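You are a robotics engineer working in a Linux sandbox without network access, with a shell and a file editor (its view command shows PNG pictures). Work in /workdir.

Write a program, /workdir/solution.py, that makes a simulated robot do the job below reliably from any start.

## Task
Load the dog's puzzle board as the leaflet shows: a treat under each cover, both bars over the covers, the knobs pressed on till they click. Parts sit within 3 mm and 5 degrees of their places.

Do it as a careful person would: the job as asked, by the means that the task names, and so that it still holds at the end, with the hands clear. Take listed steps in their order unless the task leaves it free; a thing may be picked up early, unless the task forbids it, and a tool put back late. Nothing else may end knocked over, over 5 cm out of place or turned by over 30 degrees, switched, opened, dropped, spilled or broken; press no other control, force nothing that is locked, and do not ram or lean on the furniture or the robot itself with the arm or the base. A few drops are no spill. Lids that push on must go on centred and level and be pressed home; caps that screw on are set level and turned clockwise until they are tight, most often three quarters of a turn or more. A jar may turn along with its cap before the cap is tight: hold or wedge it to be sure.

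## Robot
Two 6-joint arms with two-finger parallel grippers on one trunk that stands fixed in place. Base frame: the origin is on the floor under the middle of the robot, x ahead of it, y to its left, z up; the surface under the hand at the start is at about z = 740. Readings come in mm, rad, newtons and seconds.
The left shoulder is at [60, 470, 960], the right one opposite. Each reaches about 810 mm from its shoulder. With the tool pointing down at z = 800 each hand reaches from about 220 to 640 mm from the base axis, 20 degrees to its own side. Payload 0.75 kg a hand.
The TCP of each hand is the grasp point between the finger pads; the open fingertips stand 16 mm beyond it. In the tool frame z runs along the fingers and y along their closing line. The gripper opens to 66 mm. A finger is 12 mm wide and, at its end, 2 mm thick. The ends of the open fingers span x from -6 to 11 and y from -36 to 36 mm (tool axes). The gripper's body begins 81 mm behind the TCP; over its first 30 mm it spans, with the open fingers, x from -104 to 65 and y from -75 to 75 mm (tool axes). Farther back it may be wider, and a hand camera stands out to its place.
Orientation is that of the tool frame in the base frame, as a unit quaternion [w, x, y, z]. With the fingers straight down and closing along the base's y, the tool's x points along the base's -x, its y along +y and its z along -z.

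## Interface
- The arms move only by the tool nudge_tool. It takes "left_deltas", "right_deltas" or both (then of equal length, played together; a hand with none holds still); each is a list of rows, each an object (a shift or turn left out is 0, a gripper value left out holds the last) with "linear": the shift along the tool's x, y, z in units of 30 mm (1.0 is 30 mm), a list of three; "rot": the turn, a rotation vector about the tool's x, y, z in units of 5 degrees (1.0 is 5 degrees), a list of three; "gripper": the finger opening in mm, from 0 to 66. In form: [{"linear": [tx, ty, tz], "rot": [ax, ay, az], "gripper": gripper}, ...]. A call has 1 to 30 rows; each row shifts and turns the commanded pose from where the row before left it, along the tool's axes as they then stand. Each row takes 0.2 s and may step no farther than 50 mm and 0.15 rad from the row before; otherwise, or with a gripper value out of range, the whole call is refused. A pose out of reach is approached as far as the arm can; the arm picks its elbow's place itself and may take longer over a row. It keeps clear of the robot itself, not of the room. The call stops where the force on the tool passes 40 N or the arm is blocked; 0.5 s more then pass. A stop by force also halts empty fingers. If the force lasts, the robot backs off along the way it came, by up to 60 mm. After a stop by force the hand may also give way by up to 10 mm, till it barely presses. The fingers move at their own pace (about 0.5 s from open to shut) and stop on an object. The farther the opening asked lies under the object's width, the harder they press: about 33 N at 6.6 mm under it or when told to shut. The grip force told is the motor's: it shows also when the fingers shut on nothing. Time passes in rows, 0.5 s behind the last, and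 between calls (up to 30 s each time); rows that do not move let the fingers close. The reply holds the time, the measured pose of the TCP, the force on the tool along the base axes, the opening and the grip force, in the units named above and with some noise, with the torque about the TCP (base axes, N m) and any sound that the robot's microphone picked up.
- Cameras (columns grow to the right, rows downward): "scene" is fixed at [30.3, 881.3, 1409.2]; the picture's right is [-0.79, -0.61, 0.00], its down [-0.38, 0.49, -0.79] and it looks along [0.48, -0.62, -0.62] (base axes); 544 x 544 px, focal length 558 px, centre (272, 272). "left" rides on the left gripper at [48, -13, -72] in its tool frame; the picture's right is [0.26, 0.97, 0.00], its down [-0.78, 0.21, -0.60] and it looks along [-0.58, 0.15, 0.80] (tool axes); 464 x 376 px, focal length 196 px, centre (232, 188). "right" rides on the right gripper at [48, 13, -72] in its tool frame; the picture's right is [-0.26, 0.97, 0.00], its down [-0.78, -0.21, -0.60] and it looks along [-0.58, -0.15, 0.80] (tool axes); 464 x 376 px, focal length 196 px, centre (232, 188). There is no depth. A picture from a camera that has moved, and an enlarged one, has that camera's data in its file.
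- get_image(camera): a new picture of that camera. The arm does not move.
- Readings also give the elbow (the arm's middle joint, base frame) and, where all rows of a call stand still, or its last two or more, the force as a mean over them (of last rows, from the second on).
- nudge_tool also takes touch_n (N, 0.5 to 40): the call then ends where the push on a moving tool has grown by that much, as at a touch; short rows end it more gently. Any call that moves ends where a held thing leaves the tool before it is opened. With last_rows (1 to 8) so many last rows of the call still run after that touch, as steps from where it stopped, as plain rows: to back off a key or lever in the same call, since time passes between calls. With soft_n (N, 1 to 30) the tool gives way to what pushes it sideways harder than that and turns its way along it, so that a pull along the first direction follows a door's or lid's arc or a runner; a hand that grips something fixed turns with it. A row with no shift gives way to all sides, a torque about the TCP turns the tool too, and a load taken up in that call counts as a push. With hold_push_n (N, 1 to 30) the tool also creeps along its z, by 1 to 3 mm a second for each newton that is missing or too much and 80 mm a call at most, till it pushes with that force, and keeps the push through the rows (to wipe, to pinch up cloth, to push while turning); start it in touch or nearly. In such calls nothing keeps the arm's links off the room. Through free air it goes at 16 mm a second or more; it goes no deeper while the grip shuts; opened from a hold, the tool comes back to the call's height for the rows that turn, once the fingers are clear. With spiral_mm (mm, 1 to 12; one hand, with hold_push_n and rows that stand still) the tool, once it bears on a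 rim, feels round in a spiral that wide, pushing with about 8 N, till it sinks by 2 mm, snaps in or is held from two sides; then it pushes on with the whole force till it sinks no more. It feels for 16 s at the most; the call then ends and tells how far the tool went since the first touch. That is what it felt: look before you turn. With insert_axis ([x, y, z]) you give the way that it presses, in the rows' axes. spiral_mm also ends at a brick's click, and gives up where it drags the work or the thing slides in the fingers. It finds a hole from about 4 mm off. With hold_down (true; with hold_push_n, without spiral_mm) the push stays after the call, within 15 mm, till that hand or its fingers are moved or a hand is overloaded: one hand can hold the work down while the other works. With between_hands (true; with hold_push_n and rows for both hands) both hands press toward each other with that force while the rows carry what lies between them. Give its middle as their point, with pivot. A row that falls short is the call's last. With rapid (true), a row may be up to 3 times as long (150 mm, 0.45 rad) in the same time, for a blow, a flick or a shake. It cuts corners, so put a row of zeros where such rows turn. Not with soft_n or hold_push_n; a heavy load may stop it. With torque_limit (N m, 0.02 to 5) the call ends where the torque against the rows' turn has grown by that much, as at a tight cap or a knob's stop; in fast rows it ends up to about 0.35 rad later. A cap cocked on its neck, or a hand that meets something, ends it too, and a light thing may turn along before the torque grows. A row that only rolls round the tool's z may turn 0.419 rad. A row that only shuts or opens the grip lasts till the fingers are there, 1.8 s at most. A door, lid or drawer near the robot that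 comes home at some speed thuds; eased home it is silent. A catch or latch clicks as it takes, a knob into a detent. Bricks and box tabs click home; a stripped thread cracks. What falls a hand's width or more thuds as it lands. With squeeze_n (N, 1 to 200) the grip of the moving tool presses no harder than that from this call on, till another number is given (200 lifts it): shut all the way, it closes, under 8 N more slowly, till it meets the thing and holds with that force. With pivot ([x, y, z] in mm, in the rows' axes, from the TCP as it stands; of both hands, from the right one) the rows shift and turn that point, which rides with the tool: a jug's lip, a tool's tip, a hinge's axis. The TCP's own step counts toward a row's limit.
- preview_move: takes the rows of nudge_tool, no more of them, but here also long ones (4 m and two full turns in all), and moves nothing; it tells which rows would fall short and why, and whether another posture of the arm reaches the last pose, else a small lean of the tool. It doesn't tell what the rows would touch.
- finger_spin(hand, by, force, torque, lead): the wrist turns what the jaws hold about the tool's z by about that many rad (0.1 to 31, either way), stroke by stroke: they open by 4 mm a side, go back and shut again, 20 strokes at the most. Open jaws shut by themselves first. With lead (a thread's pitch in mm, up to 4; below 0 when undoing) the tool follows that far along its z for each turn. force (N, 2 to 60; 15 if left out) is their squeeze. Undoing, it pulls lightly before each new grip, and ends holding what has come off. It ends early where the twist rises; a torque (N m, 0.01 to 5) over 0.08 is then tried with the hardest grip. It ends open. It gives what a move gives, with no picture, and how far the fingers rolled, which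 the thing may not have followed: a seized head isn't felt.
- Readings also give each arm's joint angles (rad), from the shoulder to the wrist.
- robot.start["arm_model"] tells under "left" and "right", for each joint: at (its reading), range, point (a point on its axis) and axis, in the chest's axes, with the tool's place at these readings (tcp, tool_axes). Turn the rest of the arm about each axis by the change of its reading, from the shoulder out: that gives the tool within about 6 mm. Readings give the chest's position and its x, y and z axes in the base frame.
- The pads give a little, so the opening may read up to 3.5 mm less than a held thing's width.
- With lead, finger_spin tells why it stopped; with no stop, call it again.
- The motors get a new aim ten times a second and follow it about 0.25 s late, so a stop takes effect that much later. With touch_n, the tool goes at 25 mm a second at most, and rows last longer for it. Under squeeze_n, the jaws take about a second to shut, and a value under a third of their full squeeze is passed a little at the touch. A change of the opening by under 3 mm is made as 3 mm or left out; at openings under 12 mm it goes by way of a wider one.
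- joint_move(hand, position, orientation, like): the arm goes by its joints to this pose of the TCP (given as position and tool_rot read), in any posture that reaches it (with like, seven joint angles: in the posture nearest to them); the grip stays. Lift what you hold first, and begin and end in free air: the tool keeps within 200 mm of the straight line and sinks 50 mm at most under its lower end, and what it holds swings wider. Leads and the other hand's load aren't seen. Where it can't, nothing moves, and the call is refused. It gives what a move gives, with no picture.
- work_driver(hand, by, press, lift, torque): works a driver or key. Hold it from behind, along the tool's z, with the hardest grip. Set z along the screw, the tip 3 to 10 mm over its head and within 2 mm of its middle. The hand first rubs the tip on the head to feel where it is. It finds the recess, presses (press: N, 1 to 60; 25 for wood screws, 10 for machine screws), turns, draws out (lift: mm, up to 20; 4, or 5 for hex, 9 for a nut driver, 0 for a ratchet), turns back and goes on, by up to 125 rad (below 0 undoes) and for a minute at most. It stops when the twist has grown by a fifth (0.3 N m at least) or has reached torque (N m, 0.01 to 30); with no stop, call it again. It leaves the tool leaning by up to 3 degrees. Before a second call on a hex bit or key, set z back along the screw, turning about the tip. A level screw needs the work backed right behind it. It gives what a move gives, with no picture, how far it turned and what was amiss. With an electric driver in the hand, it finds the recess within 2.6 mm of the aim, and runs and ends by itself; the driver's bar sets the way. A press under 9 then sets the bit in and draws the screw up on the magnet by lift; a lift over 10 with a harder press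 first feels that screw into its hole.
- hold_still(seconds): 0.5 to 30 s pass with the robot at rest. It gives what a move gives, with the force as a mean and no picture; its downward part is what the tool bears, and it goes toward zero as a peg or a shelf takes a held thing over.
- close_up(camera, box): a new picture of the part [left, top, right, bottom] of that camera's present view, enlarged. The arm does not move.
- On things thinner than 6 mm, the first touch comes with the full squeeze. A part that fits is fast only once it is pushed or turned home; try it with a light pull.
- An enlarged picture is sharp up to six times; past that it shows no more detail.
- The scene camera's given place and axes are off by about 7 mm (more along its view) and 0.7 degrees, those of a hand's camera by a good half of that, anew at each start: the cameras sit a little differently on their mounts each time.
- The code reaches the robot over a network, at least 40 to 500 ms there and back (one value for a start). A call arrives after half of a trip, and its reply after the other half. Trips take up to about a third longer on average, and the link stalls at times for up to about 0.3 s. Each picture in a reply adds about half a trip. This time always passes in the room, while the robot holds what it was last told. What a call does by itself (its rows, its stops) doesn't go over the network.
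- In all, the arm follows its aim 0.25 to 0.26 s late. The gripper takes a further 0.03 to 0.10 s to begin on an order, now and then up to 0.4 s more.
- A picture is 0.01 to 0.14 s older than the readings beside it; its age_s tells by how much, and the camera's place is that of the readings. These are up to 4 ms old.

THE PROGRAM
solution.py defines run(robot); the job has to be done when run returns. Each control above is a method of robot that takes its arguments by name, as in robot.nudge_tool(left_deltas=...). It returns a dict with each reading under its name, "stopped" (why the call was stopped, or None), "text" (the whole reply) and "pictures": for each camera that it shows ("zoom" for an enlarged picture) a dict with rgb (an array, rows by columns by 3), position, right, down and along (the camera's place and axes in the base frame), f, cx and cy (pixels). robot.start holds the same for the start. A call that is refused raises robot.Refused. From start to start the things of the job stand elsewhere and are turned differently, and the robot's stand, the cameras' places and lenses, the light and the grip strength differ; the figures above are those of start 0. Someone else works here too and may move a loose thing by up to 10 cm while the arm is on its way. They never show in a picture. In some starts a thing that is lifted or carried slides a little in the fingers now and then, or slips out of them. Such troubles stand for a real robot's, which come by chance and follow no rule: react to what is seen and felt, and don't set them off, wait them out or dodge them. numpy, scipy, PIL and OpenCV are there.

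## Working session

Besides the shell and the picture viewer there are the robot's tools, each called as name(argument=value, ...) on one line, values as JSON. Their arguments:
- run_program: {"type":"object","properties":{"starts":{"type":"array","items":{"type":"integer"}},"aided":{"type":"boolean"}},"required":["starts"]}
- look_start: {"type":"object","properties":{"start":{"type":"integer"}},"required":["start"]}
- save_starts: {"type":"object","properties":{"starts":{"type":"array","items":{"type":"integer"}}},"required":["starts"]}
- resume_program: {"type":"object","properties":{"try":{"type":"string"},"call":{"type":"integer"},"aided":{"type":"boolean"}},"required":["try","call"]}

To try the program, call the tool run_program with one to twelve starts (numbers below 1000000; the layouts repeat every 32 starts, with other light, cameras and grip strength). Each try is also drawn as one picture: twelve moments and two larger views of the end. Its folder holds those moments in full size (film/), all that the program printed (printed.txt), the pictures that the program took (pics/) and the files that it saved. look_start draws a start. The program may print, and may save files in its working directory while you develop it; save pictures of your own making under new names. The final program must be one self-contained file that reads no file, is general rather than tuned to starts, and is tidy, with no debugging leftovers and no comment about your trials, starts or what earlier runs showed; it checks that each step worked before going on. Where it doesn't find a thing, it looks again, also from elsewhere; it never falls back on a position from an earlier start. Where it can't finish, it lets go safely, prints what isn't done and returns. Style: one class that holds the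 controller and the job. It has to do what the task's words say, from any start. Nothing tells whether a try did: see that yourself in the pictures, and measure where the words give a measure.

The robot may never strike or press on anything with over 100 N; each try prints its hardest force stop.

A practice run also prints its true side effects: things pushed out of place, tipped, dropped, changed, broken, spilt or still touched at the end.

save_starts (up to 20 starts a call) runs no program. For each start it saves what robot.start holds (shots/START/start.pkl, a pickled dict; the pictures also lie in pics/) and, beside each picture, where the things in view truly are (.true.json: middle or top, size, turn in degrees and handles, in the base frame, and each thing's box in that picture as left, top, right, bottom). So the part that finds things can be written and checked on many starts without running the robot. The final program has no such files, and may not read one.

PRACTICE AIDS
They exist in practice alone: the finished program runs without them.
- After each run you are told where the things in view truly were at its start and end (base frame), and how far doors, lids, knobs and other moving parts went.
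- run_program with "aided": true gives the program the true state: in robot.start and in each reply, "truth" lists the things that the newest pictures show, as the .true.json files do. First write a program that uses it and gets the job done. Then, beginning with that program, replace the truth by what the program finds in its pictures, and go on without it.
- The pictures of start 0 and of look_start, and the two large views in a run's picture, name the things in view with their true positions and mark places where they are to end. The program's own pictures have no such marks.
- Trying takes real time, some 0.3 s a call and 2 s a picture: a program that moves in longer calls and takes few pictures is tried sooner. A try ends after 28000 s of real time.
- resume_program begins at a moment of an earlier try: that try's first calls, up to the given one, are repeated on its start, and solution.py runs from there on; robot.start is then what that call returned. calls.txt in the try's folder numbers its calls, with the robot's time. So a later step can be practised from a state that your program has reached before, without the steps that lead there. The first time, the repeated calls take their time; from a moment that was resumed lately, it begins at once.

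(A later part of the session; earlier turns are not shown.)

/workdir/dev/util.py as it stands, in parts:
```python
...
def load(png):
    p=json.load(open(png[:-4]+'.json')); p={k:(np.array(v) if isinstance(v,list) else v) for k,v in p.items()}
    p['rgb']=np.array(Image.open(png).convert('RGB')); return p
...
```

```bash
cd /workdir && cat src/d_plan.py src/e_job.py
```

```text
    # Planning

    def relief(self, without=None):
        """How high the known things stand on each cell of the map, with a margin."""
        heights = np.float32(CELLS[..., 0] < PLATFORM_FRONT + 6) * np.float32(PLATFORM_TOP - self.table)
        things = [thing for thing in self.things(without) if not any(thing is arm.held for arm in self.arms)]
        bodies = [carry(thing.pose, body.points) for thing in things for body in thing.kind.solids]
        if without is not self.board:
            paint(heights, bodies.pop(0), BOARD_TOP + 3)
            for kind in COVERS.values():
                recess = self.board.pose @ kind.seats[0]
                paint(heights, carry(recess, ring(kind.outline, 0, 0)), RECESS_FLOOR + 2)
        for points in sorted(bodies, key=lambda points: points[:, 2].max()):
            paint(heights, points, points[:, 2].max() - self.table + 4)
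        return cv2.dilate(heights, np.ones((3, 3)))

    def room(self, without=None):
        """How far each cell is from the nearest one that is not known to be free table."""
        free = self.bare.astype(np.uint8)
        if without:
            paint(free, carry(without.pose, ring(without.kind.outline, 20, 0)), 1)
        free = cv2.morphologyEx(free, cv2.MORPH_CLOSE, np.ones((4, 4)))
        free[self.relief(without) > 0] = 0
        return CELL * cv2.distanceTransform(np.pad(free, 1), cv2.DIST_L2, 5)[1:-1, 1:-1]

    def clear(self, heights, points):
        return (points[:, 2] - self.table > heights[cell_of(points)]).all()

    def strain(self, arm, poses):
        """How awkward it is to come down to each of these tool poses; infinite out of reach."""
        q = self.joints(arm, poses)
        reached = within_range(q) & within_range(self.joints(arm, raised(poses, 80)), -.07)
        cost = (((1.15 - q[..., 2]).clip(0) / .4) ** 2 + ((.7 - q[..., 4]).clip(0) / .3) ** 2
                + ((q[..., 1] - 1.1).clip(0) / .05) ** 2 + (q[..., 3] / 1.2) ** 2 + (q[..., 5] / 2.4) ** 4)
        return np.where(reached, cost, np.inf)

    @staticmethod
    def fingertips_at(height, yaw, lean):
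        """The tool pose whose pads are over the origin and whose lowest tip is at that height."""
        return (shift(0, 0, height + 6.5 * np.cos(lean) + 5.5 * abs(np.sin(lean)))
                @ pointing(yaw, lean) @ shift(*-PAD))

    def vacancies(self, kind):
        taken = [part.seat for part in self.parts if part.kind is kind and part.seat is not None]
        return [seat for seat in kind.seats if all(apart(seat, other) > 20 for other in taken)]

    def fittings(self, kind):
        """Every pose on the board in which this kind of part is still wanted."""
        return np.array([seat @ turn(2, 2 * np.pi * k / kind.symmetry)
                         for seat in self.vacancies(kind) for k in range(kind.symmetry)])

    def stopovers(self, part):
        """Free places on the table, and how awkward it is to take the part to a seat from each."""
        kind = part.kind
        places = shift(*self.dice.uniform([220, -480], [680, 700], (5000, 2)).T, self.table)
        places = places @ turn(2, self.dice.uniform(-np.pi, np.pi, len(places)))
        edge = dotted(ring(kind.outline, 0, 0), 15)[0]
        room = self.room(part)[cell_of(edge @ places[:, :3, :3].swapaxes(1, 2) + places[:, None, :3, 3])].min(1)
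        usable = np.flatnonzero(room > 20)[:500]
        places, costs = places[usable], np.full(len(usable), np.inf)
        grasps = self.fingertips_at(kind.tips, *self.approaches(kind, STEEPEST - 5))
        seats = self.board.pose @ self.fittings(kind)
        for arm in self.arms:
            reach = norm((places - arm.shoulder)[:, :2, 3], axis=1)
            for grasp in grasps[::1 + len(grasps) // 60]:
                if self.choose_place(arm, part, inv(grasp), seats, 0) is not None:
                    costs = np.minimum(costs, self.strain(arm, places @ grasp) + ((reach - 420) / 50) ** 2)
        return places, costs + (45 / room[usable]) ** 2

    @staticmethod
    def approaches(kind, steepest):
        yaws, leans = np.meshgrid(np.arange(kind.sides) * 2 * np.pi / kind.sides,
                                  np.arange(-20, steepest + 1, 5) * DEGREE)
        return yaws.ravel(), leans.ravel()

    def choose_grasp(self, part, places, extra, steepest):
        """The easiest way to grip the part so that it can be set down at one of these places."""
        kind = part.kind
        yaws, leans = self.approaches(kind, steepest)
        grasps = self.fingertips_at(kind.tips, yaws, leans)
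        costs = np.full((len(self.arms), len(grasps), len(places)), np.inf)
        for arm, own in zip(self.arms, costs):
            first = self.strain(arm, part.pose @ grasps) + (leans / .3) ** 2
            first += self.dice.random(len(first)) * part.grasps
            able = np.isfinite(first)
            own[able] = first[able, None] + 2 * self.strain(arm, places @ grasps[able, None]) + extra
        heights = self.relief(part)
        gaps = [(gap, gripper_points(gap)) for gap in (kind.width + 22, kind.width + 10)]
        body = gripper_body(kind)
        for _ in range(400):
            side, k, place = np.unravel_index(costs.argmin(), costs.shape)
            if np.isinf(costs[side, k, place]):
                break
            gap = next((gap for gap, points in gaps
                        if self.clear(heights, carry(part.pose @ grasps[k], points))), None)
            if gap is None:
                costs[:, k] = np.inf
            elif self.clear(heights, carry(raised(places[place], kind.release) @ grasps[k], body)):
                return Record(arm=self.arms[side], grasp=grasps[k], gap=gap, cost=costs[side, k, place])
            else:
                costs[:, k, place] = np.inf
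        return None

    def choose_place(self, arm, part, hold, places, extra):
        """The index of the easiest of these places for a part held like that, or None."""
        goals = raised(places, part.kind.release) @ inv(hold)
        costs = 2 * self.strain(arm, goals) + extra
        if np.isinf(costs).all():
            return None
        heights, body = self.relief(part), gripper_body(part.kind)
        return next((k for k in np.argsort(costs)[:np.isfinite(costs).sum()]
                     if self.clear(heights, carry(goals[k], body))), None)

    def remoteness(self, thing, middles, facings):
        """How far the board's seats, or a bar's middle, lie beyond easy reach."""
        if thing is not self.board:
            return (abs(np.subtract.outer(middles, self.shoulders)).min(-1) - 480).clip(0)
        seats = np.multiply.outer(np.array(WELLS + POSTS) @ [1, 1j], facings) + middles
        return norm((abs(np.subtract.outer(seats, self.shoulders)) - 590).clip(0), axis=(0, -1)) / 2

    def choose_path(self, thing, start, way, tips):
        """An arm and its easiest poses for leading the shut fingertips along a straight way, or None."""
        heights, points, leans = self.relief(thing), gripper_points(0), np.arange(0, 51, 2.5) * DEGREE
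        spots = start + np.outer(np.linspace(0, 1, 2 + int(norm(way) / 40)), way)
        for arm in sorted(self.arms, key=lambda arm: norm(start - arm.shoulder[:3, 3])):
            yaws = np.arctan2(*(spots - arm.shoulder[:3, 3]).T[1::-1])
            tools = shift(*spots.T)[:, None] @ self.fingertips_at(tips, yaws[:, None], leans)
            efforts = self.strain(arm, tools) + (leans / .3) ** 2
            tools = tools[np.arange(len(spots)), efforts.argmin(1)]
            if np.isfinite(efforts.min(1)).all() and all(self.clear(heights, carry(tool, points)) for tool in tools):
                return Record(arm=arm, path=inv(thing.pose) @ tools)
        return None

    def choose_drag(self, thing):
        """The pull by one of its holes that, with another to follow, leaves the thing nearest."""
        kind, room = thing.kind, self.room(thing)
        now = self.remoteness(thing, *flat(thing.pose))
        first = slides(kind, *np.atleast_1d(*flat(thing.pose)), room, self.shoulders)
        costs = self.remoteness(thing, first.middle, first.facing) + abs(first.way) / 40
        tried = self.dice.permutation(np.argsort(costs)[:600])[:120]
        second = slides(kind, first.middle[tried], first.facing[tried], room, self.shoulders)
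        np.minimum.at(costs, tried[second.origin], self.remoteness(thing, second.middle, second.facing) + 10
                      + (abs(first.way[tried[second.origin]]) + abs(second.way)) / 40)
        for k in np.argsort(costs)[:min((costs < now - 18).sum(), 200)]:
            hole, way, end = (np.array([z[k].real, z[k].imag, 0]) for z in (first.hole, first.way, first.middle))
            pull = self.choose_path(thing, carry(thing.pose, hole), way + kind.pull.slack * unit(way), kind.pull.tips)
            if pull:
                pull.end = shift(*end + self.table * UP) @ turn(2, np.angle(first.facing[k]))
                return pull
        return None
    # Handling

    def approach(self, arm, thing, grasp, gap, above):
        """Comes down to a thing in two stages, measuring it at each, and ends at the grasp."""
        prior = (standing(10, 4, 5, 10) if self.perched(thing)
                 else standing(10, 2.5 if thing.kind is TREAT else 1.3, 1, 10))
        self.travel(arm, raised(thing.pose @ grasp, above + 45))
        self.grip(arm, gap)
        for low in (False, True):
            if low:
                self.glide(arm, [raised(thing.pose @ grasp, above)], 12)
            view, before = self.look(arm), thing.pose
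            self.note_bare(view)
            if thing is self.board:
                self.refit_board(view)
            elif not self.refit([view], thing, prior):
                self.forget(thing)
                raise RuntimeError(f'the {thing.name} is not where it was')
            if apart(before, thing.pose) > 12:
                raise RuntimeError(f'the {thing.name} has moved')
        goal = thing.pose @ grasp
        self.settle(arm, raised(goal, above - 3), within=3)
        self.descend(arm, goal, PAD)
        if (self.tool(arm) - goal)[2, 3] > 5:
            self.rise(arm, 40)
            raise RuntimeError(f'the fingers were held up at the {thing.name}')

    def perched(self, thing):
        return thing.pose[2, 3] > self.table + 12 or tilt(thing.pose) > 5 * DEGREE

    @staticmethod
    def holds(arm, kind):
        return kind.width - 5 < arm.gap < kind.width + 3

    def drag(self, thing):
        """Draws a thing nearer with the shut fingertips in a hole; tells whether there was a way."""
        pull = self.choose_drag(thing)
        if pull is None:
            return False
        arm = pull.arm
        self.approach(arm, thing, pull.path[0], 0, thing.kind.face - thing.kind.pull.tips + 14)
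        path, thing.pose = raised(thing.pose @ pull.path, -5), pull.end
        self.forget(thing)
        self.glide(arm, path, 5)
        self.relax(arm)
        self.rise(arm, 70)
        return True

    def fetch(self, parts):
        """Picks up the handiest of these parts, for its seat or else for a nearer place."""
        plans = [(self.choose_grasp(part, self.board.pose @ self.fittings(part.kind), 0, STEEPEST), part)
                 for part in parts]
        if not any(plan for plan, _ in plans):
            plans = [(self.choose_grasp(part, *self.stopovers(part), 55), part) for part in parts]
        plans = [(plan, part) for plan, part in plans if plan]
        if not plans:
            for part in parts:
                if part.kind is BAR and self.drag(part):
                    return
            self.forget(parts[0])
            raise RuntimeError(f'there is no way to grip the {parts[0].name}')
        plan, part = min(plans, key=lambda pair: pair[0].cost)
        part.grasps, part.misses = part.grasps + 1, 0
        arm, kind = plan.arm, part.kind
        self.approach(arm, part, plan.grasp, plan.gap, kind.height - kind.tips + 10)
        self.settle(arm, part.pose @ plan.grasp, within=1.5 if kind is TREAT else 3)
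        self.grip(arm, 0, kind.squeeze)
        if not self.holds(arm, kind):
            self.grip(arm, plan.gap)
            self.forget(part)
            raise RuntimeError(f'the {part.name} was not gripped')
        pads = plan.grasp @ shift(*PAD)
        off = to_twist(inv(self.tool(arm) @ shift(*PAD)) @ part.pose @ pads)
        arm.held = part
        arm.hold = shift(*PAD) @ from_twist(off * [1, 0, 1, 0, 1, 0]) @ inv(pads)
        self.rise(arm, 50)
        self.gauge(arm, self.look(arm), trusted=True)

    def gauge(self, arm, view, trusted=False):
        """Measures how the part lies in the fingers.

        Over the board a glossy part's sides mirror the wood, so only a clear slide counts there.
        Too little of a treat shows to tell a slide.
        """
        kind, screens, tool = arm.held.kind, self.screens(arm.held), self.tool(arm)
        pads = inv(arm.hold) @ shift(*PAD)
        firm = track([view], kind, tool @ arm.hold, belief(kind.firmness, (1, 1.5, 4), pads), FINE, screens)
        slid = track([view], kind, tool @ arm.hold, belief((8, .5, 8), (1, 20, 5), pads), COARSE, screens)
        if kind is not TREAT and slid.score > max(.7, firm.score + (.2 if slid.score > .85 else .35)):
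            arm.hold = inv(tool) @ slid.pose
        elif (trusted or kind is BAR) and firm.score > .7:
            arm.hold = inv(tool) @ firm.pose

    def deliver(self, arm):
        """Fits what the arm holds, or sets it down where it can be gripped better."""
        part = arm.held
        if part.clicked:
            return self.let_go(arm)
        part.seat = None
        seats = self.fittings(part.kind)
        k = self.choose_place(arm, part, arm.hold, self.board.pose @ seats, 0)
        if k is None or part.misses > 2 or tilt(arm.hold) < np.pi - (STEEPEST + 6) * DEGREE:
            return self.set_down(arm)
        part.misses += 1
        self.fit(arm, seats[k])

    def set_down(self, arm):
        part = arm.held
        places, costs = self.stopovers(part)
        k = self.choose_place(arm, part, arm.hold, places, costs)
        if k is None:
            raise RuntimeError(f'there is no place for the {part.name}')
        goal = places[k] @ inv(arm.hold)
        self.travel(arm, raised(goal, 15))
        self.descend(arm, raised(goal, -2), arm.hold[:3, 3])
        self.let_go(arm)
        self.forget(part)

    def let_go(self, arm):
        self.relax(arm)
        kind = self.release(arm).kind
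        self.grip(arm, kind.width + kind.spare)
        self.rise(arm, 55)

    def fit(self, arm, seat):
        """Lines the part up over its seat by sight, lowers it, feels it in and lets go."""
        part, kind = arm.held, arm.held.kind

        def over(height):
            return raised(self.board.pose @ seat, height) @ inv(arm.hold)

        def height():
            return (self.tool(arm) @ arm.hold - self.board.pose @ seat)[2, 3]

        self.travel(arm, over(kind.entry + 40))
        view = self.look(arm)
        self.gauge(arm, view)
        self.refit_board(view)
        if kind is TREAT and self.notice_treats(view):
            return
        self.glide(arm, [over(kind.entry + 15)], 10)
        view = self.look(arm)
        self.gauge(arm, view)
        self.refit([view], self.board, ON_TABLE, .6)
        point = arm.hold[:3, 3]
        self.descend(arm, over(kind.entry + 4), point)
        self.settle(arm, over(max(height(), kind.entry + 4)), point, .6 if kind is BAR else 1.1)
        part.seat, self.pressed = seat, part if kind is KNOB else None
        self.descend(arm, over(kind.release), point, 0 if kind is TREAT else kind.entry)
        if kind is KNOB or (kind is not TREAT and height() > 2.5):
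            self.push(arm, 18 if kind is KNOB else 8, spiral_mm=4)
        if height() > kind.release + 6.5 and not part.clicked:
            self.rise(arm, kind.entry + 20)
            raise RuntimeError(f'the {part.name} did not go in')
        for _ in range(6 * (kind is TREAT)):  # nothing guides a treat, so it is centred by sight to the last
            self.refit([self.look(arm)], self.board, ON_TABLE, .6)
            if apart(self.tool(arm), over(0)) < 1:
                break
            self.trim(arm, over(min(height(), kind.release + 2)), point)
        self.let_go(arm)
        if kind is TREAT:
            view = self.look(arm)
            self.forget(part)
            self.refit_board(view)
            self.notice_treats(view)

    def press(self, part):
        """Presses a knob home with the shut fingertips."""
        yaws, leans = self.approaches(KNOB, STEEPEST)
        grasps = self.fingertips_at(KNOB.height, yaws, leans)
        costs = np.array([self.strain(arm, part.pose @ grasps) + (leans / .2) ** 2 for arm in self.arms])
        side, k = np.unravel_index(costs.argmin(), costs.shape)
        arm, self.pressed = self.arms[side], part
        self.travel(arm, raised(part.pose @ grasps[k], 30))
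        self.grip(arm, 0)
        self.refit_board(self.look(arm))
        goal = self.board.pose @ part.seat @ grasps[k]
        self.descend(arm, raised(goal, 10), PAD)
        self.settle(arm, raised(goal, 10), within=1.5)
        self.descend(arm, raised(goal, 2), PAD)
        self.push(arm, 30, .4)
        self.rise(arm, 40)

    def book_covers(self):
        self.board.kind = board_kind([part.kind for part in self.parts if part.seat is not None])

    def inspect(self, part):
        """Counts the part as done if views from two sides show it sitting in its seat."""
        kind, seat, views = part.kind, part.seat, []
        self.book_covers()
        for view in self.circle(carry(self.board.pose @ seat, 10 * UP), 230 if kind is BAR else 150, (-.8, .8)):
            before = self.board.pose
            self.refit_board(view)
            for earlier in views:
                earlier.pose = self.board.pose @ inv(before) @ earlier.pose
            views.append(view)
        part.seat, part.pose = None, self.board.pose @ seat
        self.book_covers()
        seen = views and self.refit(views, part, standing(5, 4, 6, 8), looks=kind.seated)
        off = to_twist(inv(self.board.pose @ seat) @ part.pose)
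        faults = np.array([norm(off[:2]), off[2], norm(off[3:5]) / DEGREE, abs(off[5]) / DEGREE])
        if not part.clicked and not (seen and (faults < kind.limits).all()):
            if not seen:
                self.forget(part)
            raise RuntimeError(f'the {part.name} does not sit right')
        part.seat, part.done = seat, part.clicked or kind is not KNOB
        self.book_covers()
        if not part.done:
            self.press(part)

    # The job

    def draw_board(self):
        """Draws the board nearer by a pull; tells when it is as near as it gets."""
        if self.board.lost:
            return self.regain_board()
        return not self.drag(self.board)

    def advance(self, stage):
        """Does the next thing for the parts of this stage; tells when they are all done."""
        for arm in self.arms:
            if arm.held and not self.holds(arm, arm.held.kind):
                self.forget(self.release(arm))
        due = [part for part in stage if not part.done]
        if not due:
            return True
        found = [part for part in due if part.pose is not None]
        if self.board.lost:
            return self.regain_board()
        for arm in self.arms:
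            if arm.held:
                return self.deliver(arm)
        for part in due:
            if part.seat is not None:
                return self.inspect(part)
        for part in due + self.parts:
            if part.pose is None and (part.looks < 2 or not found):
                return self.search(part)
        return self.fetch([part for part in found if self.perched(part)] or found)

    def retire(self):
        """Puts down whatever is held and takes both hands out of the way."""
        for arm in self.arms:
            if arm.held and arm.held.clicked:
                self.let_go(arm)
            elif arm.held:
                arm.held.seat = None
                self.set_down(arm)
        for arm in self.arms:
            self.park(arm)
        return True

    @staticmethod
    def persist(turns, step, *arguments):
        """Repeats a step until it tells that its work is done; a setback only costs a turn."""
        for _ in range(turns):
            try:
                if step(*arguments):
                    return True
            except RuntimeError as setback:
                print(f'Setback: {setback}.')
        return False

    def work(self):
        if self.persist(3, self.survey):
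            self.persist(14, self.draw_board)
            for stage in (self.parts[:6], self.parts[6:12], self.parts[12:14], self.parts[14:]):
                if not self.persist(5 * len(stage) + 25, self.advance, stage):
                    break
        self.persist(5, self.retire)
        left = [part.name for part in self.parts if not part.done]
        print(f'Not fitted: {", ".join(left)}.' if left else 'The puzzle board is loaded.')
```

```bash
cd /workdir && cat dev/base.py dev/tail_job.py dev/tail_treats.py dev/tail_drop.py dev/r5.py dev/v1.py; ls runs | tail -30
```

```text
import pickle, time, traceback
LOG=open('log.txt','w')
def log(*a): print(*a,file=LOG,flush=True)
_track=track
def dg(t): return np.r_[t[:3],t[3:]/DEGREE]
class Spy:
    def __enter__(s):
        global track
        s.fits=[]; s.old=track
        def spy(*a,**k):
            f=s.old(*a,**k); f.guess,f.kind,f.screens=a[2],a[1],a[5] if len(a)>5 else (); s.fits.append(f); return f
        track=spy; return s.fits
    def __exit__(s,*a):
        global track
        track=s.old
class Eye:
    def __init__(s,robot): s.robot=robot; s.truth=None
    def __getattr__(s,k): return getattr(s.robot,k)
    def get_image(s,**k):
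        r=s.robot.get_image(**k); s.truth=r.get('truth'); return r
class Dev(PuzzleLoader):
    views=[]; n=0; marks=[]
    def index(self,thing): return [p is thing for p in [self.board]+self.parts].index(True)
    def call(self,control,**k):
        self.n+=1; r=super().call(control,**k)
        extra=[l for l in r['text'].split('\n') if l.strip() and not l.startswith(('left_','right_','chest','t:','stops so far','stopped in','truth')) and 'joints allow a turn' not in l]
        if r['stopped'] or extra: log(f'   [{self.n}] TEXT',(r['stopped'] or '').split(';')[0],'|',' | '.join(extra)[:300])
        return r
    def look(self,arm):
        self.n+=1; v=super().look(arm); v.n=self.n
        self.views.append(dict(n=self.n,hand=arm.hand,q=v.q,gap=v.gap,focal=v.focal,centre=v.centre,lens=v.lens,t=self.reply['t'],fits=[],truth=self.robot.truth,
            things=[(p.name,p.pose,p.seat) for p in [self.board]+self.parts])); return v
    def calibrate(self,sightings):
        ok=super().calibrate(sightings)
        log('calib',ok,len(sightings),self.table,np.array([norm(s.weight@to_twist(s.camera@inv(self.tool(s.view.arm,s.view.q)@s.view.arm.mount@s.view.lens)@self.board.pose)) for s in sightings]))
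        return ok
    def survey(self):
        r=super().survey()
        for p in [self.board]+self.parts: log(p.name,None if p.pose is None else (p.pose[:3,3],round(heading(p.pose)/DEGREE,1)))
        return r
    def note(self,thing,f):
        self.views[-1]['fits'].append((self.index(thing),f.guess,f.pose,None,[(p.name,p.pose) for p in f.screens]))
    def refit(self,views,thing,*more,**kw):
        with Spy() as fits: ok=super().refit(views,thing,*more,**kw)
        f=max(fits,key=lambda f:f.score); self.note(thing,f)
        log(f'   [{views[-1].n}] refit {thing.name} {ok} score {f.score:.2f} share {f.share:.2f} n{len(fits)} moved',dg(to_twist(inv(f.guess)@f.pose)),f'z {f.pose[2,3]-self.table:.1f}')
        if kw.get('looks'): log('   RESULT',thing.name,dg(to_twist(inv(f.guess)@f.pose)),f'{f.score:.2f}')
        return ok
    def gauge(self,arm,view,**k):
        u=arm.hold
        with Spy() as fits: super().gauge(arm,view,**k)
        slid=np.allclose(self.tool(arm)@arm.hold,fits[1].pose)
        off=lambda f: dg(to_twist(shift(*-PAD)@inv(self.tool(arm))@f.pose@inv(u)@shift(*PAD)))
        self.note(arm.held,fits[slid])
        log(f'   [{view.n}] gauge','SLID' if slid else '',arm.held.name,*[f'{f.score:.2f} {off(f)}' for f in fits[:2]])
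    def trim(self,arm,goal,point,pace=4.):
        e=lambda: np.r_[carry(goal,point)-carry(self.tool(arm),point),to_twist(goal@inv(self.tool(arm)))[3:]/DEGREE]
        a=e(); super().trim(arm,goal,point,pace)
        log(f'      [{self.n}] trim',a,'->',e(),'F',arm.force.round())
    def glide(self,arm,goals,pace=25.):
        super().glide(arm,goals,pace)
        log(f'      [{self.n}] glide {arm.hand} to',goals[-1][:3,3],'miss',goals[-1][:3,3]-self.tool(arm)[:3,3],'q',arm.q)
    def push(self,arm,force,*a,**k):
        b=self.tool(arm); super().push(arm,force,*a,**k); log(f'   [{self.n}] PUSH {force} moved',self.tool(arm)[:3,3]-b[:3,3],'clicked',self.pressed and self.pressed.clicked)
    def grip(self,arm,gap,squeeze=200):
        b=self.tool(arm); super().grip(arm,gap,squeeze); log(f'      [{self.n}] grip {gap} -> {arm.gap}',self.reply[arm.hand+'_finger_force'],'moved',self.tool(arm)[:3,3]-b[:3,3])
    def approach(self,arm,thing,grasp,gap,above):
        log(f'[{self.n}] APPROACH {thing.name} {arm.hand} at',thing.pose[:3,3],f'{heading(thing.pose)/DEGREE:.0f} tilt {tilt(thing.pose)/DEGREE:.0f} lean {180-tilt(grasp)/DEGREE:.0f} gap {gap} t {self.reply["t"]}')
        super().approach(arm,thing,grasp,gap,above); log('   arrived',dg(to_twist(inv(thing.pose@grasp)@self.tool(arm))))
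    def fit(self,arm,seat):
        log(f'[{self.n}] FIT {arm.held.name} {arm.hand}',seat[:3,3],f'lean {180-tilt(arm.hold)/DEGREE:.0f}')
        super().fit(arm,seat)
    def let_go(self,arm):
        p=arm.held
        if p.seat is not None: log('   letgo',p.name,dg(to_twist(inv(self.board.pose@p.seat)@self.tool(arm)@arm.hold)))
        super().let_go(arm)
    def set_down(self,arm): log(f'[{self.n}] SETDOWN',arm.held.name); super().set_down(arm)
    def search(self,part):
        log(f'[{self.n}] SEARCH',part.name,part.last,part.looks); before=[p.pose is None for p in self.parts]
        super().search(part)
        for p,b in zip(self.parts,before):
            if b!=(p.pose is None): log('   FOUND' if b else '   FORGOT',p.name,b and (p.pose[:3,3],round(heading(p.pose)/DEGREE),round(tilt(p.pose)/DEGREE)))
    def notice_treats(self,view):
        with Spy() as fits: r=super().notice_treats(view)
        for f in fits:
            if f.score>.7: log(f'   [{view.n}] WELL',(inv(self.board.pose)@f.guess)[:2,3],f'score {f.score:.2f} share {f.share:.2f}',dg(to_twist(inv(f.guess)@f.pose)))
        return r
    def choose_drag(self,thing):
        p=super().choose_drag(thing); log('DRAG',thing.name,thing.pose[:3,3],round(heading(thing.pose)/DEGREE),round(float(self.remoteness(thing,*flat(thing.pose)))),p and (p.path[0][:2,3],p.path[-1][:2,3]-p.path[0][:2,3],p.end[:2,3],round(heading(p.end)/DEGREE))); return p
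    def persist(self,turns,step,*arguments):
        def wrapped(*a):
            self.marks.append((self.n,pickle.dumps(self.state())))
            try: return step(*a)
            except RuntimeError as e: log(f'[{self.n}] SETBACK',e); raise
        return super().persist(turns,wrapped,*arguments)
    def state(self):
        P=[self.board]+self.parts
        return dict(arms=[{**vars(a),'held':a.held and self.index(a.held)} for a in self.arms],table=self.table,bare=np.packbits(self.bare),things=[{k:v for k,v in vars(p).items() if k!='kind'} for p in P])
    def restore(self,S):
        P=[self.board]+self.parts
        for p,t in zip(P,S['things']): vars(p).update(t)
        for a,o in zip(self.arms,S['arms']): vars(a).update(o); a.held=a.held and P[a.held]
        self.table=S['table']; self.bare=np.unpackbits(S['bare'])[:self.bare.size].reshape(self.bare.shape)>0
        self.book_covers()

def begin(robot,cls=None):
    np.set_printoptions(precision=1,suppress=True,linewidth=250,floatmode='fixed')
    if RESUME:
        import base64,zlib
        n,S,model=pickle.loads(zlib.decompress(base64.b64decode(RESUME)))
        robot.start.setdefault('arm_model',model)
    d=(cls or Dev)(Eye(robot))
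    if RESUME:
        d.n=n; d.restore(pickle.loads(S)); d.survey=lambda:True
        if any(p.grasps for p in d.parts): d.draw_board=lambda:True
    return d
def end(d): pickle.dump(dict(views=d.views,marks=d.marks,state=d.state()),open('log.pkl','wb'))
def run(robot):
    d=begin(robot); t=time.process_time()
    try: d.work()
    except Exception as e: print('ERR',traceback.format_exc()[-900:]); log('ERR',e)
    print('cpu',round(time.process_time()-t),'t',d.reply['t'],'fitted',sum(p.seat is not None for p in d.parts))
    end(d)
class Treats(Dev):
    def advance(self,stage):
        if stage[0].kind is not TREAT: return True
        return super().advance(stage)
def run(robot):
    d=begin(robot,Treats); t=time.process_time()
    try: d.work()
    except Exception as e: print('ERR',traceback.format_exc()[-900:]); log('ERR',e)
    end(d)
import os
class Dropper(Dev):
    """Lets each part fall once on its way, to test the recovery."""
    dropped=[]; luck=np.random.default_rng(SEED)
    def travel(self,arm,goal):
        p=arm.held
        if p and any(w in p.name for w in WHICH) and sum(p is o for o in self.dropped)<TIMES and apart(goal,self.board.pose)<170 and apart(goal,self.tool(arm))>90:
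            self.dropped.append(p); now=self.tool(arm); a,b=self.aloft(arm,now),self.aloft(arm,goal)
            f=1-self.luck.uniform(0,min(1,(260 if p.kind is BAR else 170)/apart(a,b)))
            qa,qb=self.joints(arm,a),self.joints(arm,b); mid=self.tool(arm,qa+(qb-qa)*f); mid[2,3]=a[2,3]+(b[2,3]-a[2,3])*f
            super().travel(arm,mid)
            log(f'[{self.n}] DROP',p.name,(inv(self.board.pose)@self.tool(arm)@arm.hold)[:3,3])
            self.forget(self.release(arm)); self.grip(arm,50); self.fell=p; raise RuntimeError('dropped')
        super().travel(arm,goal)
    fell=None
    def look(self,arm):
        v=super().look(arm); p=self.fell
        if p and self.robot.truth:
            C=[t for t in self.robot.truth if p.name in t['name'] and 'tray' not in t['name']]
            if C:
                c=min(C,key=lambda t:norm(np.subtract(t['centre'],p.last)[:2])); self.fell=None
                log('   LANDED',p.name,carry(inv(self.board.pose),c['centre']),'tilt',c['tilt'])
        return v
def run(robot):
    d=begin(robot,Dropper); t=time.process_time()
    try: d.work()
    except Exception as e: print('ERR',traceback.format_exc()[-900:]); log('ERR',e)
    print('cpu',round(time.process_time()-t),'t',d.reply['t'],'fitted',sum(p.seat is not None for p in d.parts))
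    end(d)
# per treat: in-hand error (truth), let-go offset, well result; all along the tool's level x and y
exec(open('dev/replay.py').read())
import re
np.set_printoptions(precision=1,floatmode='fixed',sign=' ')
R=[]
for run in sys.argv[1:]:
    d,L=restore(run); txt=open(f'runs/{run}/log.txt').read()
    for blk in txt.split('APPROACH ')[1:]:
        if not blk.startswith('treat') or 'letgo' not in blk or 'WELL' not in blk: continue
        g=[int(n) for n in re.findall(r'\[(\d+)\] gauge',blk)]; lean=int(re.search(r'lean (-?\d+)',blk)[1])
        v0=getview(d,g[0]); v1=getview(d,g[1]); hold=inv(d.tool(v1.arm,v1.q))@v1.fits[0][1]; errs=[]
        for n in g[1:3]:
            v=getview(d,n); f=next(x for x in v.fits if x[0]==0); tool=d.tool(v.arm,v.q); x=unit(tool[:3,0]*[1,1,0]); A=np.array([x,np.cross(UP,x),UP])
            B=[t for t in v.truth if 'board' in t['name']]; C=[t for t in v.truth if 'dog treat' in t['name']]
            est=carry(tool@hold,[0,0,8.5])-carry(f[2],[0,0,35])
            c=min(C,key=lambda t:norm(np.subtract(t['centre'],B[0]['centre'])-est)); errs.append(A@(np.subtract(c['centre'],B[0]['centre'])-est))
        e=np.mean(errs,0); m=re.findall(r'\[(\d+)\] WELL.*?\] score.*?\[(.*?)\]',blk)[0]; w=np.array(m[1].split(),float); w=A[:2]@f[2][:3,:2]@w[:2]
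        vw=getview(d,int(m[0])); fb=vw.fits[0]; bm=A[:2]@(fb[2]-fb[1])[:3,3]
        pad=(inv(hold)@shift(*PAD))[:3,3]; pad=A@(tool@hold)[:3,:3]@pad
        F=re.findall(r'F \[(.*?)\]',blk.split('letgo')[0])[-1]; lg=np.array(re.search(r'letgo treat \[(.*?)\]',blk)[1].split(),float)
        lgw=A[:2]@(tool@hold)[:3,:2]@lg[:2]
        R.append(np.r_[lean,e,lgw,w,w-e[:2]-lgw,bm]); print(run[4:],m[0],v.arm.hand[0],f'lean {lean:3d} hand',e,'pad',pad,'letgo',lgw,lg[2],'well',w,'rest',w-e[:2]-lgw,'board',bm,'F',F,'!!'*bool(norm(w)>2.8))
R=np.array(R); print(R.mean(0),R.std(0)); print(np.corrcoef(R.T)[0])
# final state by truth: every part's offset from its seat in the board frame (last sighting)
exec(open('dev/replay.py').read())
np.set_printoptions(precision=1,floatmode='fixed')
for run in sys.argv[1:]:
    d,L=restore(run); out={}
    for o in L['views'][::-1]:
        T=o['truth'] or []; B=[t for t in T if 'board' in t['name']]
        if not B: continue
        P=shift(*B[0]['centre'][:2],740)@turn(2,B[0]['yaw']*DEGREE)
        for t in T:
            if 'treat' in t['name'] and 'tray' not in t['name']:
                c=carry(inv(P),t['centre']); k=norm(np.array(WELLS)-c[:2],axis=1).argmin()
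                if norm(c[:2]-WELLS[k])<12 and c[2]<25: out.setdefault(k,(c-[*WELLS[k],16.5],t['tilt']))
    print(run,len(out),*[f'{v[0]}{v[1]}' for v in out.values()])
015_start4
016_start14
016_start3
016_start5
016_start7
017_start7
018_start7
019_start3
020_start3
021_start0
021_start1
021_start2
021_start4
022_start3
022_start34
022_start36
022_start5
022_start6
022_start9
023_start10
023_start11
023_start12
023_start13
023_start14
023_start15
023_start7
023_start8
024_start13
024_start7
024_start8
```

```bash
cd /workdir && python3 dev/v1.py 024_start8 024_start7 024_start13 023_start{7,8,10,11,12,13,14,15}; grep -n -A42 "APPROACH treat" runs/024_start13/log.txt | head -60
```

```text
024_start8 6 [0.3 0.4 0.5]0 [-1.8  1.3  0.5]0 [ 1.8 -2.3  0.5]0 [-1.5  0.6  0.5]0 [-0.2 -0.4  0.5]0 [ 0.6 -1.6  0.5]0
024_start7 6 [-0.8  0.3  0.5]0 [-0.2 -0.1  0.5]0 [2.1 1.5 0.5]0 [-1.0 -2.3  0.5]0 [-0.0  1.1  0.5]0 [ 1.8 -0.1  0.5]0
024_start13 6 [1.2 1.5 0.5]0 [ 0.2 -0.2  0.5]0 [-2.2  1.5  0.5]0 [-0.8  1.2  0.5]0 [-0.2  0.8  0.5]0 [1.9 5.1 0.5]0
023_start7 6 [ 2.7 -2.1  0.5]0 [ 2.2 -1.7  0.5]0 [ 0.9 -2.8  0.5]0 [-1.3 -0.3  0.5]0 [3.1 0.7 0.5]0 [ 3.2 -1.9  0.5]0
023_start8 6 [ 0.0 -2.0  0.5]0 [1.0 1.0 0.5]0 [ 4.0 -3.0  0.5]0 [ 1.0 -1.0  0.5]0 [ 1.0 -4.0  0.5]0 [-1.0 -1.0  0.5]0
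023_start10 6 [0.6 0.9 0.5]0 [ 0.6 -0.7  0.5]0 [0.4 1.1 0.5]0 [0.3 1.4 0.5]0 [ 1.5 -0.2  0.5]0 [-0.4 -0.4  0.5]0
023_start11 6 [0.0 1.4 0.5]0 [-0.3  1.1  0.5]0 [-0.0 -1.4  0.5]0 [0.3 1.8 0.5]0 [0.9 1.1 0.5]0 [ 0.3 -1.1  0.5]0
023_start12 6 [ 0.7 -0.1  0.5]0 [0.6 0.2 0.5]0 [1.1 0.2 0.5]0 [3.1 2.5 0.5]0 [ 0.4 -0.3  0.5]0 [0.4 1.0 0.5]0
023_start13 6 [-0.9 -2.5  0.5]0 [ 0.2 -1.2  0.5]0 [-1.2 -1.8  0.5]0 [0.2 0.2 0.5]0 [0.8 1.8 0.5]0 [-2.2  1.5  0.5]0
023_start14 6 [ 0.1 -0.2  0.5]0 [ 0.1 -0.5  0.5]0 [1.3 0.2 0.5]0 [-1.1  0.4  0.5]0 [ 0.9 -0.7  0.5]0 [-0.2 -1.1  0.5]0
023_start15 6 [-0.7  0.3  0.5]0 [ 0.3 -0.3  0.5]0 [ 0.8 -0.6  0.5]0 [0.9 0.5 0.5]0 [-0.4  0.6  0.5]0 [ 1.3 -2.3  0.5]0
68:[78] APPROACH treat right at [ 458.3 -439.1  742.8] -20 tilt 0 lean 0 gap 39 t 211.2
69-      [79] glide right to [ 460.6 -440.1  832.3] miss [-0.9  0.6 -0.2] q [ 0.1  0.4  1.9 -0.0  0.9  0.5]
70-      [80] grip 39 -> 38.9 0.0 moved [-0.6 -0.0 -0.2]
71-   [81] refit treat True score 1.00 share 1.34 n1 moved [ 0.9 -1.5 -0.7  0.0 -0.0  0.8] z 0.8
72-      [82] glide right to [ 461.0 -441.7  786.5] miss [ 0.1  0.9 -2.2] q [ 0.1  0.5  1.9 -0.0  0.8  0.5]
73-   [83] refit treat True score 1.00 share 1.34 n1 moved [-0.3 -0.1  0.7 -0.0  0.1 -0.6] z 1.5
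74-      [84] trim [-0.1  0.7 -4.4  0.0 -0.2 -0.4] -> [-0.3  0.7 -0.5 -0.1  0.2 -0.2] F [ 2.0 -0.0  2.0]
75-      [85] trim [-0.3  0.7 -7.5 -0.1  0.2 -0.2] -> [ 2.3 -0.4  1.7 -0.4 -0.6  0.3] F [-0.0 -1.0  2.0]
76-      [86] trim [ 2.3 -0.4 -5.8 -0.4 -0.6  0.3] -> [ 1.1  0.6  1.0 -0.1 -0.4 -0.4] F [-2.0 -0.0  1.0]
77-   arrived [ 0.7 -0.9  1.0  0.1  0.4 -0.4]
78-      [87] grip 0 -> 16.0 5.9 moved [ 0.8  0.4 -0.4]
79-      [88] glide right to [ 460.6 -442.0  818.4] miss [-0.9  1.4 -1.0] q [ 0.1  0.4  1.9 -0.0  0.9  0.4]
80-   [89] gauge  treat 0.97 [-0.1 -0.0 -0.3  0.1  0.0 -0.8] 0.97 [ 0.0  0.0 -0.9 -0.0  0.8 -0.6]
81-[89] FIT treat right [106.0  46.0   8.0] lean 0
82-      [90] glide right to [249.4 -37.4 836.7] miss [-1.3 -2.7 -3.3] q [ 1.2  0.6  1.5 -0.0  1.1 -0.4]
83-   [91] gauge  treat 0.90 [-0.0 -0.0 -0.1  0.0  0.0  0.0] 0.84 [-0.4 -0.0 -0.0  0.0  3.2  0.1]
84-   [91] refit board True score 0.85 share 0.78 n2 moved [-0.1  0.2 -0.4  0.1 -0.1  0.1] z -0.4
85-      [92] glide right to [249.6 -37.8 811.5] miss [-0.1 -1.4 -2.7] q [ 1.2  0.6  1.5 -0.0  1.0 -0.4]
86-   [93] gauge  treat 0.34 [-0.7 -0.1 -0.6  0.1 -0.1 -0.9] 0.31 [ 8.6  0.2 14.0  0.1 -1.9  2.3]
87-   [93] refit board True score 0.84 share 0.62 n2 moved [-0.1 -0.3 -0.0  0.1 -0.0  0.0] z -0.4
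88-      [94] trim [-0.2 -1.0 -6.9 -0.2  0.1  0.1] -> [-0.1  0.7  0.8  0.2 -0.2  0.2] F [-0.0  2.0  1.0]
89-      [95] trim [-0.1  0.7 -6.1  0.2 -0.2  0.2] -> [-0.2  0.7  2.2  0.3 -0.1 -0.1] F [-0.0  1.0  2.0]
90-      [96] trim [-0.2  0.7 -8.9  0.3 -0.1 -0.1] -> [-0.0  0.7 -0.9  0.3 -0.1  0.4] F [-0.0  1.0  0.0]
91-      [97] trim [-0.0  0.7 -9.8  0.3 -0.1  0.4] -> [ 1.0  0.2  0.2  0.1 -0.5 -0.2] F [1.0 2.0 0.0]
92-   [98] refit board True score 0.75 share 0.37 n2 moved [-0.2 -0.0 -0.2  0.0  0.1  0.0] z -0.6
93-   letgo treat [-0.4  0.9  6.4  0.6  0.1  0.2]
94-      [100] grip 20.5 -> 21.0 0.1 moved [-0.0 -0.2  0.1]
95-      [101] glide right to [248.6 -38.6 835.3] miss [ 1.0  0.5 -3.2] q [ 1.2  0.6  1.5 -0.0  1.1 -0.4]
96-   [102] refit board True score 0.87 share 0.79 n2 moved [ 0.3  0.0 -0.2  0.1 -0.0 -0.0] z -0.2
97-   [102] WELL [106.0  46.0] score 0.80 share 0.80 [ 1.7  4.0 -1.1  0.1  0.0 -3.3]
98-[102] SEARCH treat [248.4 -41.0 754.9] 0
99-      [103] glide right to [255.7 -44.6 924.3] miss [ 0.2 -1.1 -3.8] q [ 1.2  0.5  1.3 -0.0  1.4 -0.9]
100-      [104] grip 66 -> 66.1 0.1 moved [ 1.6 -0.2  1.5]
101-      [106] glide right to [242.5 -39.9 924.4] miss [ 0.9  0.0 -3.2] q [ 1.2  0.5  1.3 -0.0  1.4 -0.0]
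102-      [108] glide right to [238.3 -22.1 923.1] miss [2.5 0.4 0.7] q [ 1.2  0.6  1.2 -0.0  1.4  1.2]
103-   [105] WELL [106.0  46.0] score 1.00 share 1.00 [ 2.2  3.4 -0.8  0.0  0.1 -0.8]
104-   FOUND treat (array([249.6, -39.9, 749.3]), -180, 0)
105:[109] APPROACH treat right at [ 441.3 -379.0  743.3] -11 tilt 0 lean 0 gap 39 t 256.1
106-      [110] glide right to [ 443.8 -379.5  832.8] miss [ 0.5  1.1 -2.1] q [ 0.2  0.3  1.9 -0.0  0.9  0.5]
107-      [111] grip 39 -> 38.9 0.0 moved [-0.9 -0.9 -1.6]
108-   [112] refit treat True score 1.00 share 1.34 n1 moved [ -1.2   3.7   0.2  -0.0  -0.0 -13.3] z 2.3
109-      [113] glide right to [ 443.0 -376.2  788.1] miss [ 1.5 -0.2  0.5] q [ 0.3  0.5  1.9 -0.0  0.8  0.7]
110-   [114] refit treat True score 1.00 share 1.34 n1 moved [ 0.2 -0.1  0.1 -0.0  0.1 -1.1] z 2.5
111-      [115] trim [ 1.3 -0.8 -8.3  0.0 -0.0 -1.2] -> [ 0.7  1.1  0.9  0.5  0.2 -0.2] F [ 0.0 -1.0  2.0]
112-      [116] trim [ 0.7  1.1 -7.4  0.5  0.2 -0.2] -> [ 0.6 -0.5 -0.8  0.5  0.2  0.1] F [0.0 1.0 1.0]
113-   arrived [ 0.8  0.3 -0.9  0.4 -0.4  0.1]
114-      [117] grip 0 -> 16.2 3.7 moved [-0.9  0.8 -1.2]
115-      [118] glide right to [ 441.7 -375.0  820.4] miss [-0.3 -1.4  0.5] q [ 0.3  0.4  1.9 -0.0  0.9  0.7]
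116-   [119] gauge  treat 0.89 [ 0.0 -0.1 -0.2  0.1  0.0 -0.3] 0.89 [ 0.3  0.0 -1.2 -0.0  0.6 -0.2]
117-[119] FIT treat right [30.0 46.0  8.0] lean 0
118-      [121] glide right to [325.6 -38.8 837.8] miss [ 0.6 -0.0  2.9] q [ 1.0  0.7  1.3 -0.0  1.1 -0.5]
119-   [122] gauge  treat 0.71 [-0.0  0.0 -0.0 -0.0  0.0  0.1] 0.71 [-0.0  0.0 -0.2 -0.0  0.6  0.1]
120-   [122] refit board True score 0.89 share 0.82 n1 moved [-0.3  0.4 -0.8 -0.0 -0.0 -0.1] z -0.8
121-      [123] glide right to [325.8 -39.3 812.0] miss [-0.7  1.1  1.9] q [ 1.0  0.7  1.3 -0.0  1.1 -0.5]
122-   [124] gauge  treat 0.41 [-0.1 -0.1 -0.3  0.1 -0.0 -0.0] 0.36 [ 6.0  0.3 10.4 -0.1  4.1 -2.5]
123-   [124] refit board True score 0.85 share 0.65 n2 moved [ 0.1 -0.2 -0.0  0.1  0.0 -0.0] z -0.8
124-      [125] trim [-1.2  1.5 -9.1  0.0 -0.0  0.0] -> [ 0.9  1.2 -0.1  0.0 -0.5  0.2] F [0.0 1.0 2.0]
125-      [126] trim [ 0.9  1.2  0.0  0.0 -0.5  0.2] -> [ 0.4 -0.2  1.0 -0.4 -0.4 -0.0] F [1.0 1.0 2.0]
126-      [127] trim [ 0.4 -0.2 -9.6 -0.4 -0.4 -0.0] -> [-0.9  0.4 -2.0 -0.1 -0.1 -0.2] F [0.0 0.0 0.0]
127-      [128] trim [-0.9  0.4 -5.8 -0.1 -0.1 -0.2] -> [ 1.4 -0.5  1.9 -0.2 -0.5  0.4] F [0.0 0.0 1.0]
```

```bash
cd /workdir && ls runs/024_start13 runs/024_start13/film; cat runs/024_start13/printed.txt | head; cat shots/0/pics/*scene*.true.json | python3 -c "
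import json,sys
d=json.load(sys.stdin)
for t in (d if isinstance(d,list) else d.get('things',d)): print(t)
" | cut -c1-400
```

```text
runs/024_start13:
calls.txt
film
film.png
log.pkl
log.txt
pics
printed.txt
solution.py

runs/024_start13/film:
00_0s.png
01_18s.png
02_45s.png
03_69s.png
04_94s.png
05_121s.png
06_175s.png
07_222s.png
08_262s.png
09_309s.png
10_387s.png
11_438s.png
Not fitted: round cover, square cover, triangle cover, pentagon cover, oval cover, hexagon cover, bar, bar, knob, knob.
{'name': 'puzzle board', 'centre': [469.0, 145.0, 775.0], 'size': [300.0, 190.0, 70.0], 'yaw': -33.0, 'tilt': 0, 'foot_top_z': [740.0, 810.0], 'box': [256, 200, 411, 328]}
{'name': 'dog treat', 'centre': [437.0, -296.0, 752.0], 'size': [17.0, 17.0, 17.0], 'yaw': -51.0, 'tilt': 0, 'foot_top_z': [744.0, 761.0], 'box': [436, 171, 445, 180]}
{'name': 'dog treat', 'centre': [463.0, -337.0, 752.0], 'size': [17.0, 17.0, 17.0], 'yaw': -70.0, 'tilt': 0, 'foot_top_z': [744.0, 761.0], 'box': [433, 162, 441, 171]}
{'name': 'dog treat', 'centre': [478.0, -271.0, 752.0], 'size': [17.0, 17.0, 17.0], 'yaw': -54.0, 'tilt': 0, 'foot_top_z': [744.0, 761.0], 'box': [415, 170, 424, 179]}
{'name': 'dog treat', 'centre': [503.0, -311.0, 752.0], 'size': [17.0, 17.0, 17.0], 'yaw': -43.0, 'tilt': 0, 'foot_top_z': [744.0, 761.0], 'box': [413, 161, 422, 170]}
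{'name': 'dog treat', 'centre': [518.0, -245.0, 752.0], 'size': [17.0, 17.0, 17.0], 'yaw': -63.0, 'tilt': 0, 'foot_top_z': [744.0, 761.0], 'box': [395, 170, 403, 179]}
{'name': 'dog treat', 'centre': [544.0, -286.0, 752.0], 'size': [17.0, 17.0, 17.0], 'yaw': -48.0, 'tilt': 0, 'foot_top_z': [744.0, 761.0], 'box': [393, 160, 402, 169]}
{'name': 'round cover', 'centre': [653.0, 558.0, 759.0], 'size': [52.0, 52.0, 38.0], 'yaw': 33.0, 'tilt': 0, 'foot_top_z': [740.0, 778.0], 'box': [75, 331, 109, 361]}
{'name': 'square cover', 'centre': [771.0, 435.0, 759.0], 'size': [47.0, 47.0, 38.0], 'yaw': 139.0, 'tilt': 0, 'foot_top_z': [740.0, 778.0], 'box': [91, 265, 119, 292]}
{'name': 'triangle cover', 'centre': [664.0, 383.0, 759.0], 'size': [61.0, 53.0, 38.0], 'yaw': 167.0, 'tilt': 0, 'foot_top_z': [740.0, 778.0], 'box': [146, 275, 180, 304]}
{'name': 'hexagon cover', 'centre': [504.0, 640.0, 759.0], 'size': [59.0, 51.0, 38.0], 'yaw': -110.0, 'tilt': 0, 'foot_top_z': [740.0, 778.0], 'box': [92, 408, 134, 448]}
{'name': 'oval cover', 'centre': [349.0, 434.0, 759.0], 'size': [62.0, 42.0, 38.0], 'yaw': -105.0, 'tilt': 0, 'foot_top_z': [740.0, 778.0], 'box': [270, 371, 307, 404]}
{'name': 'pentagon cover', 'centre': [451.0, 376.0, 759.0], 'size': [56.0, 53.0, 38.0], 'yaw': 173.0, 'tilt': 0, 'foot_top_z': [740.0, 778.0], 'box': [240, 321, 274, 353]}
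{'name': 'lock bar', 'centre': [570.0, -80.0, 747.0], 'size': [270.0, 32.0, 14.0], 'yaw': 10.0, 'tilt': 0, 'foot_top_z': [740.0, 754.0], 'box': [288, 179, 404, 219]}
{'name': 'lock bar', 'centre': [533.0, -158.0, 747.0], 'size': [270.0, 32.0, 14.0], 'yaw': -177.0, 'tilt': 0, 'foot_top_z': [740.0, 754.0], 'box': [322, 168, 433, 212]}
{'name': 'lock knob', 'centre': [520.0, 368.0, 753.0], 'size': [30.0, 30.0, 26.0], 'yaw': -47.0, 'tilt': 0, 'foot_top_z': [740.0, 766.0], 'box': [222, 305, 240, 326]}
```

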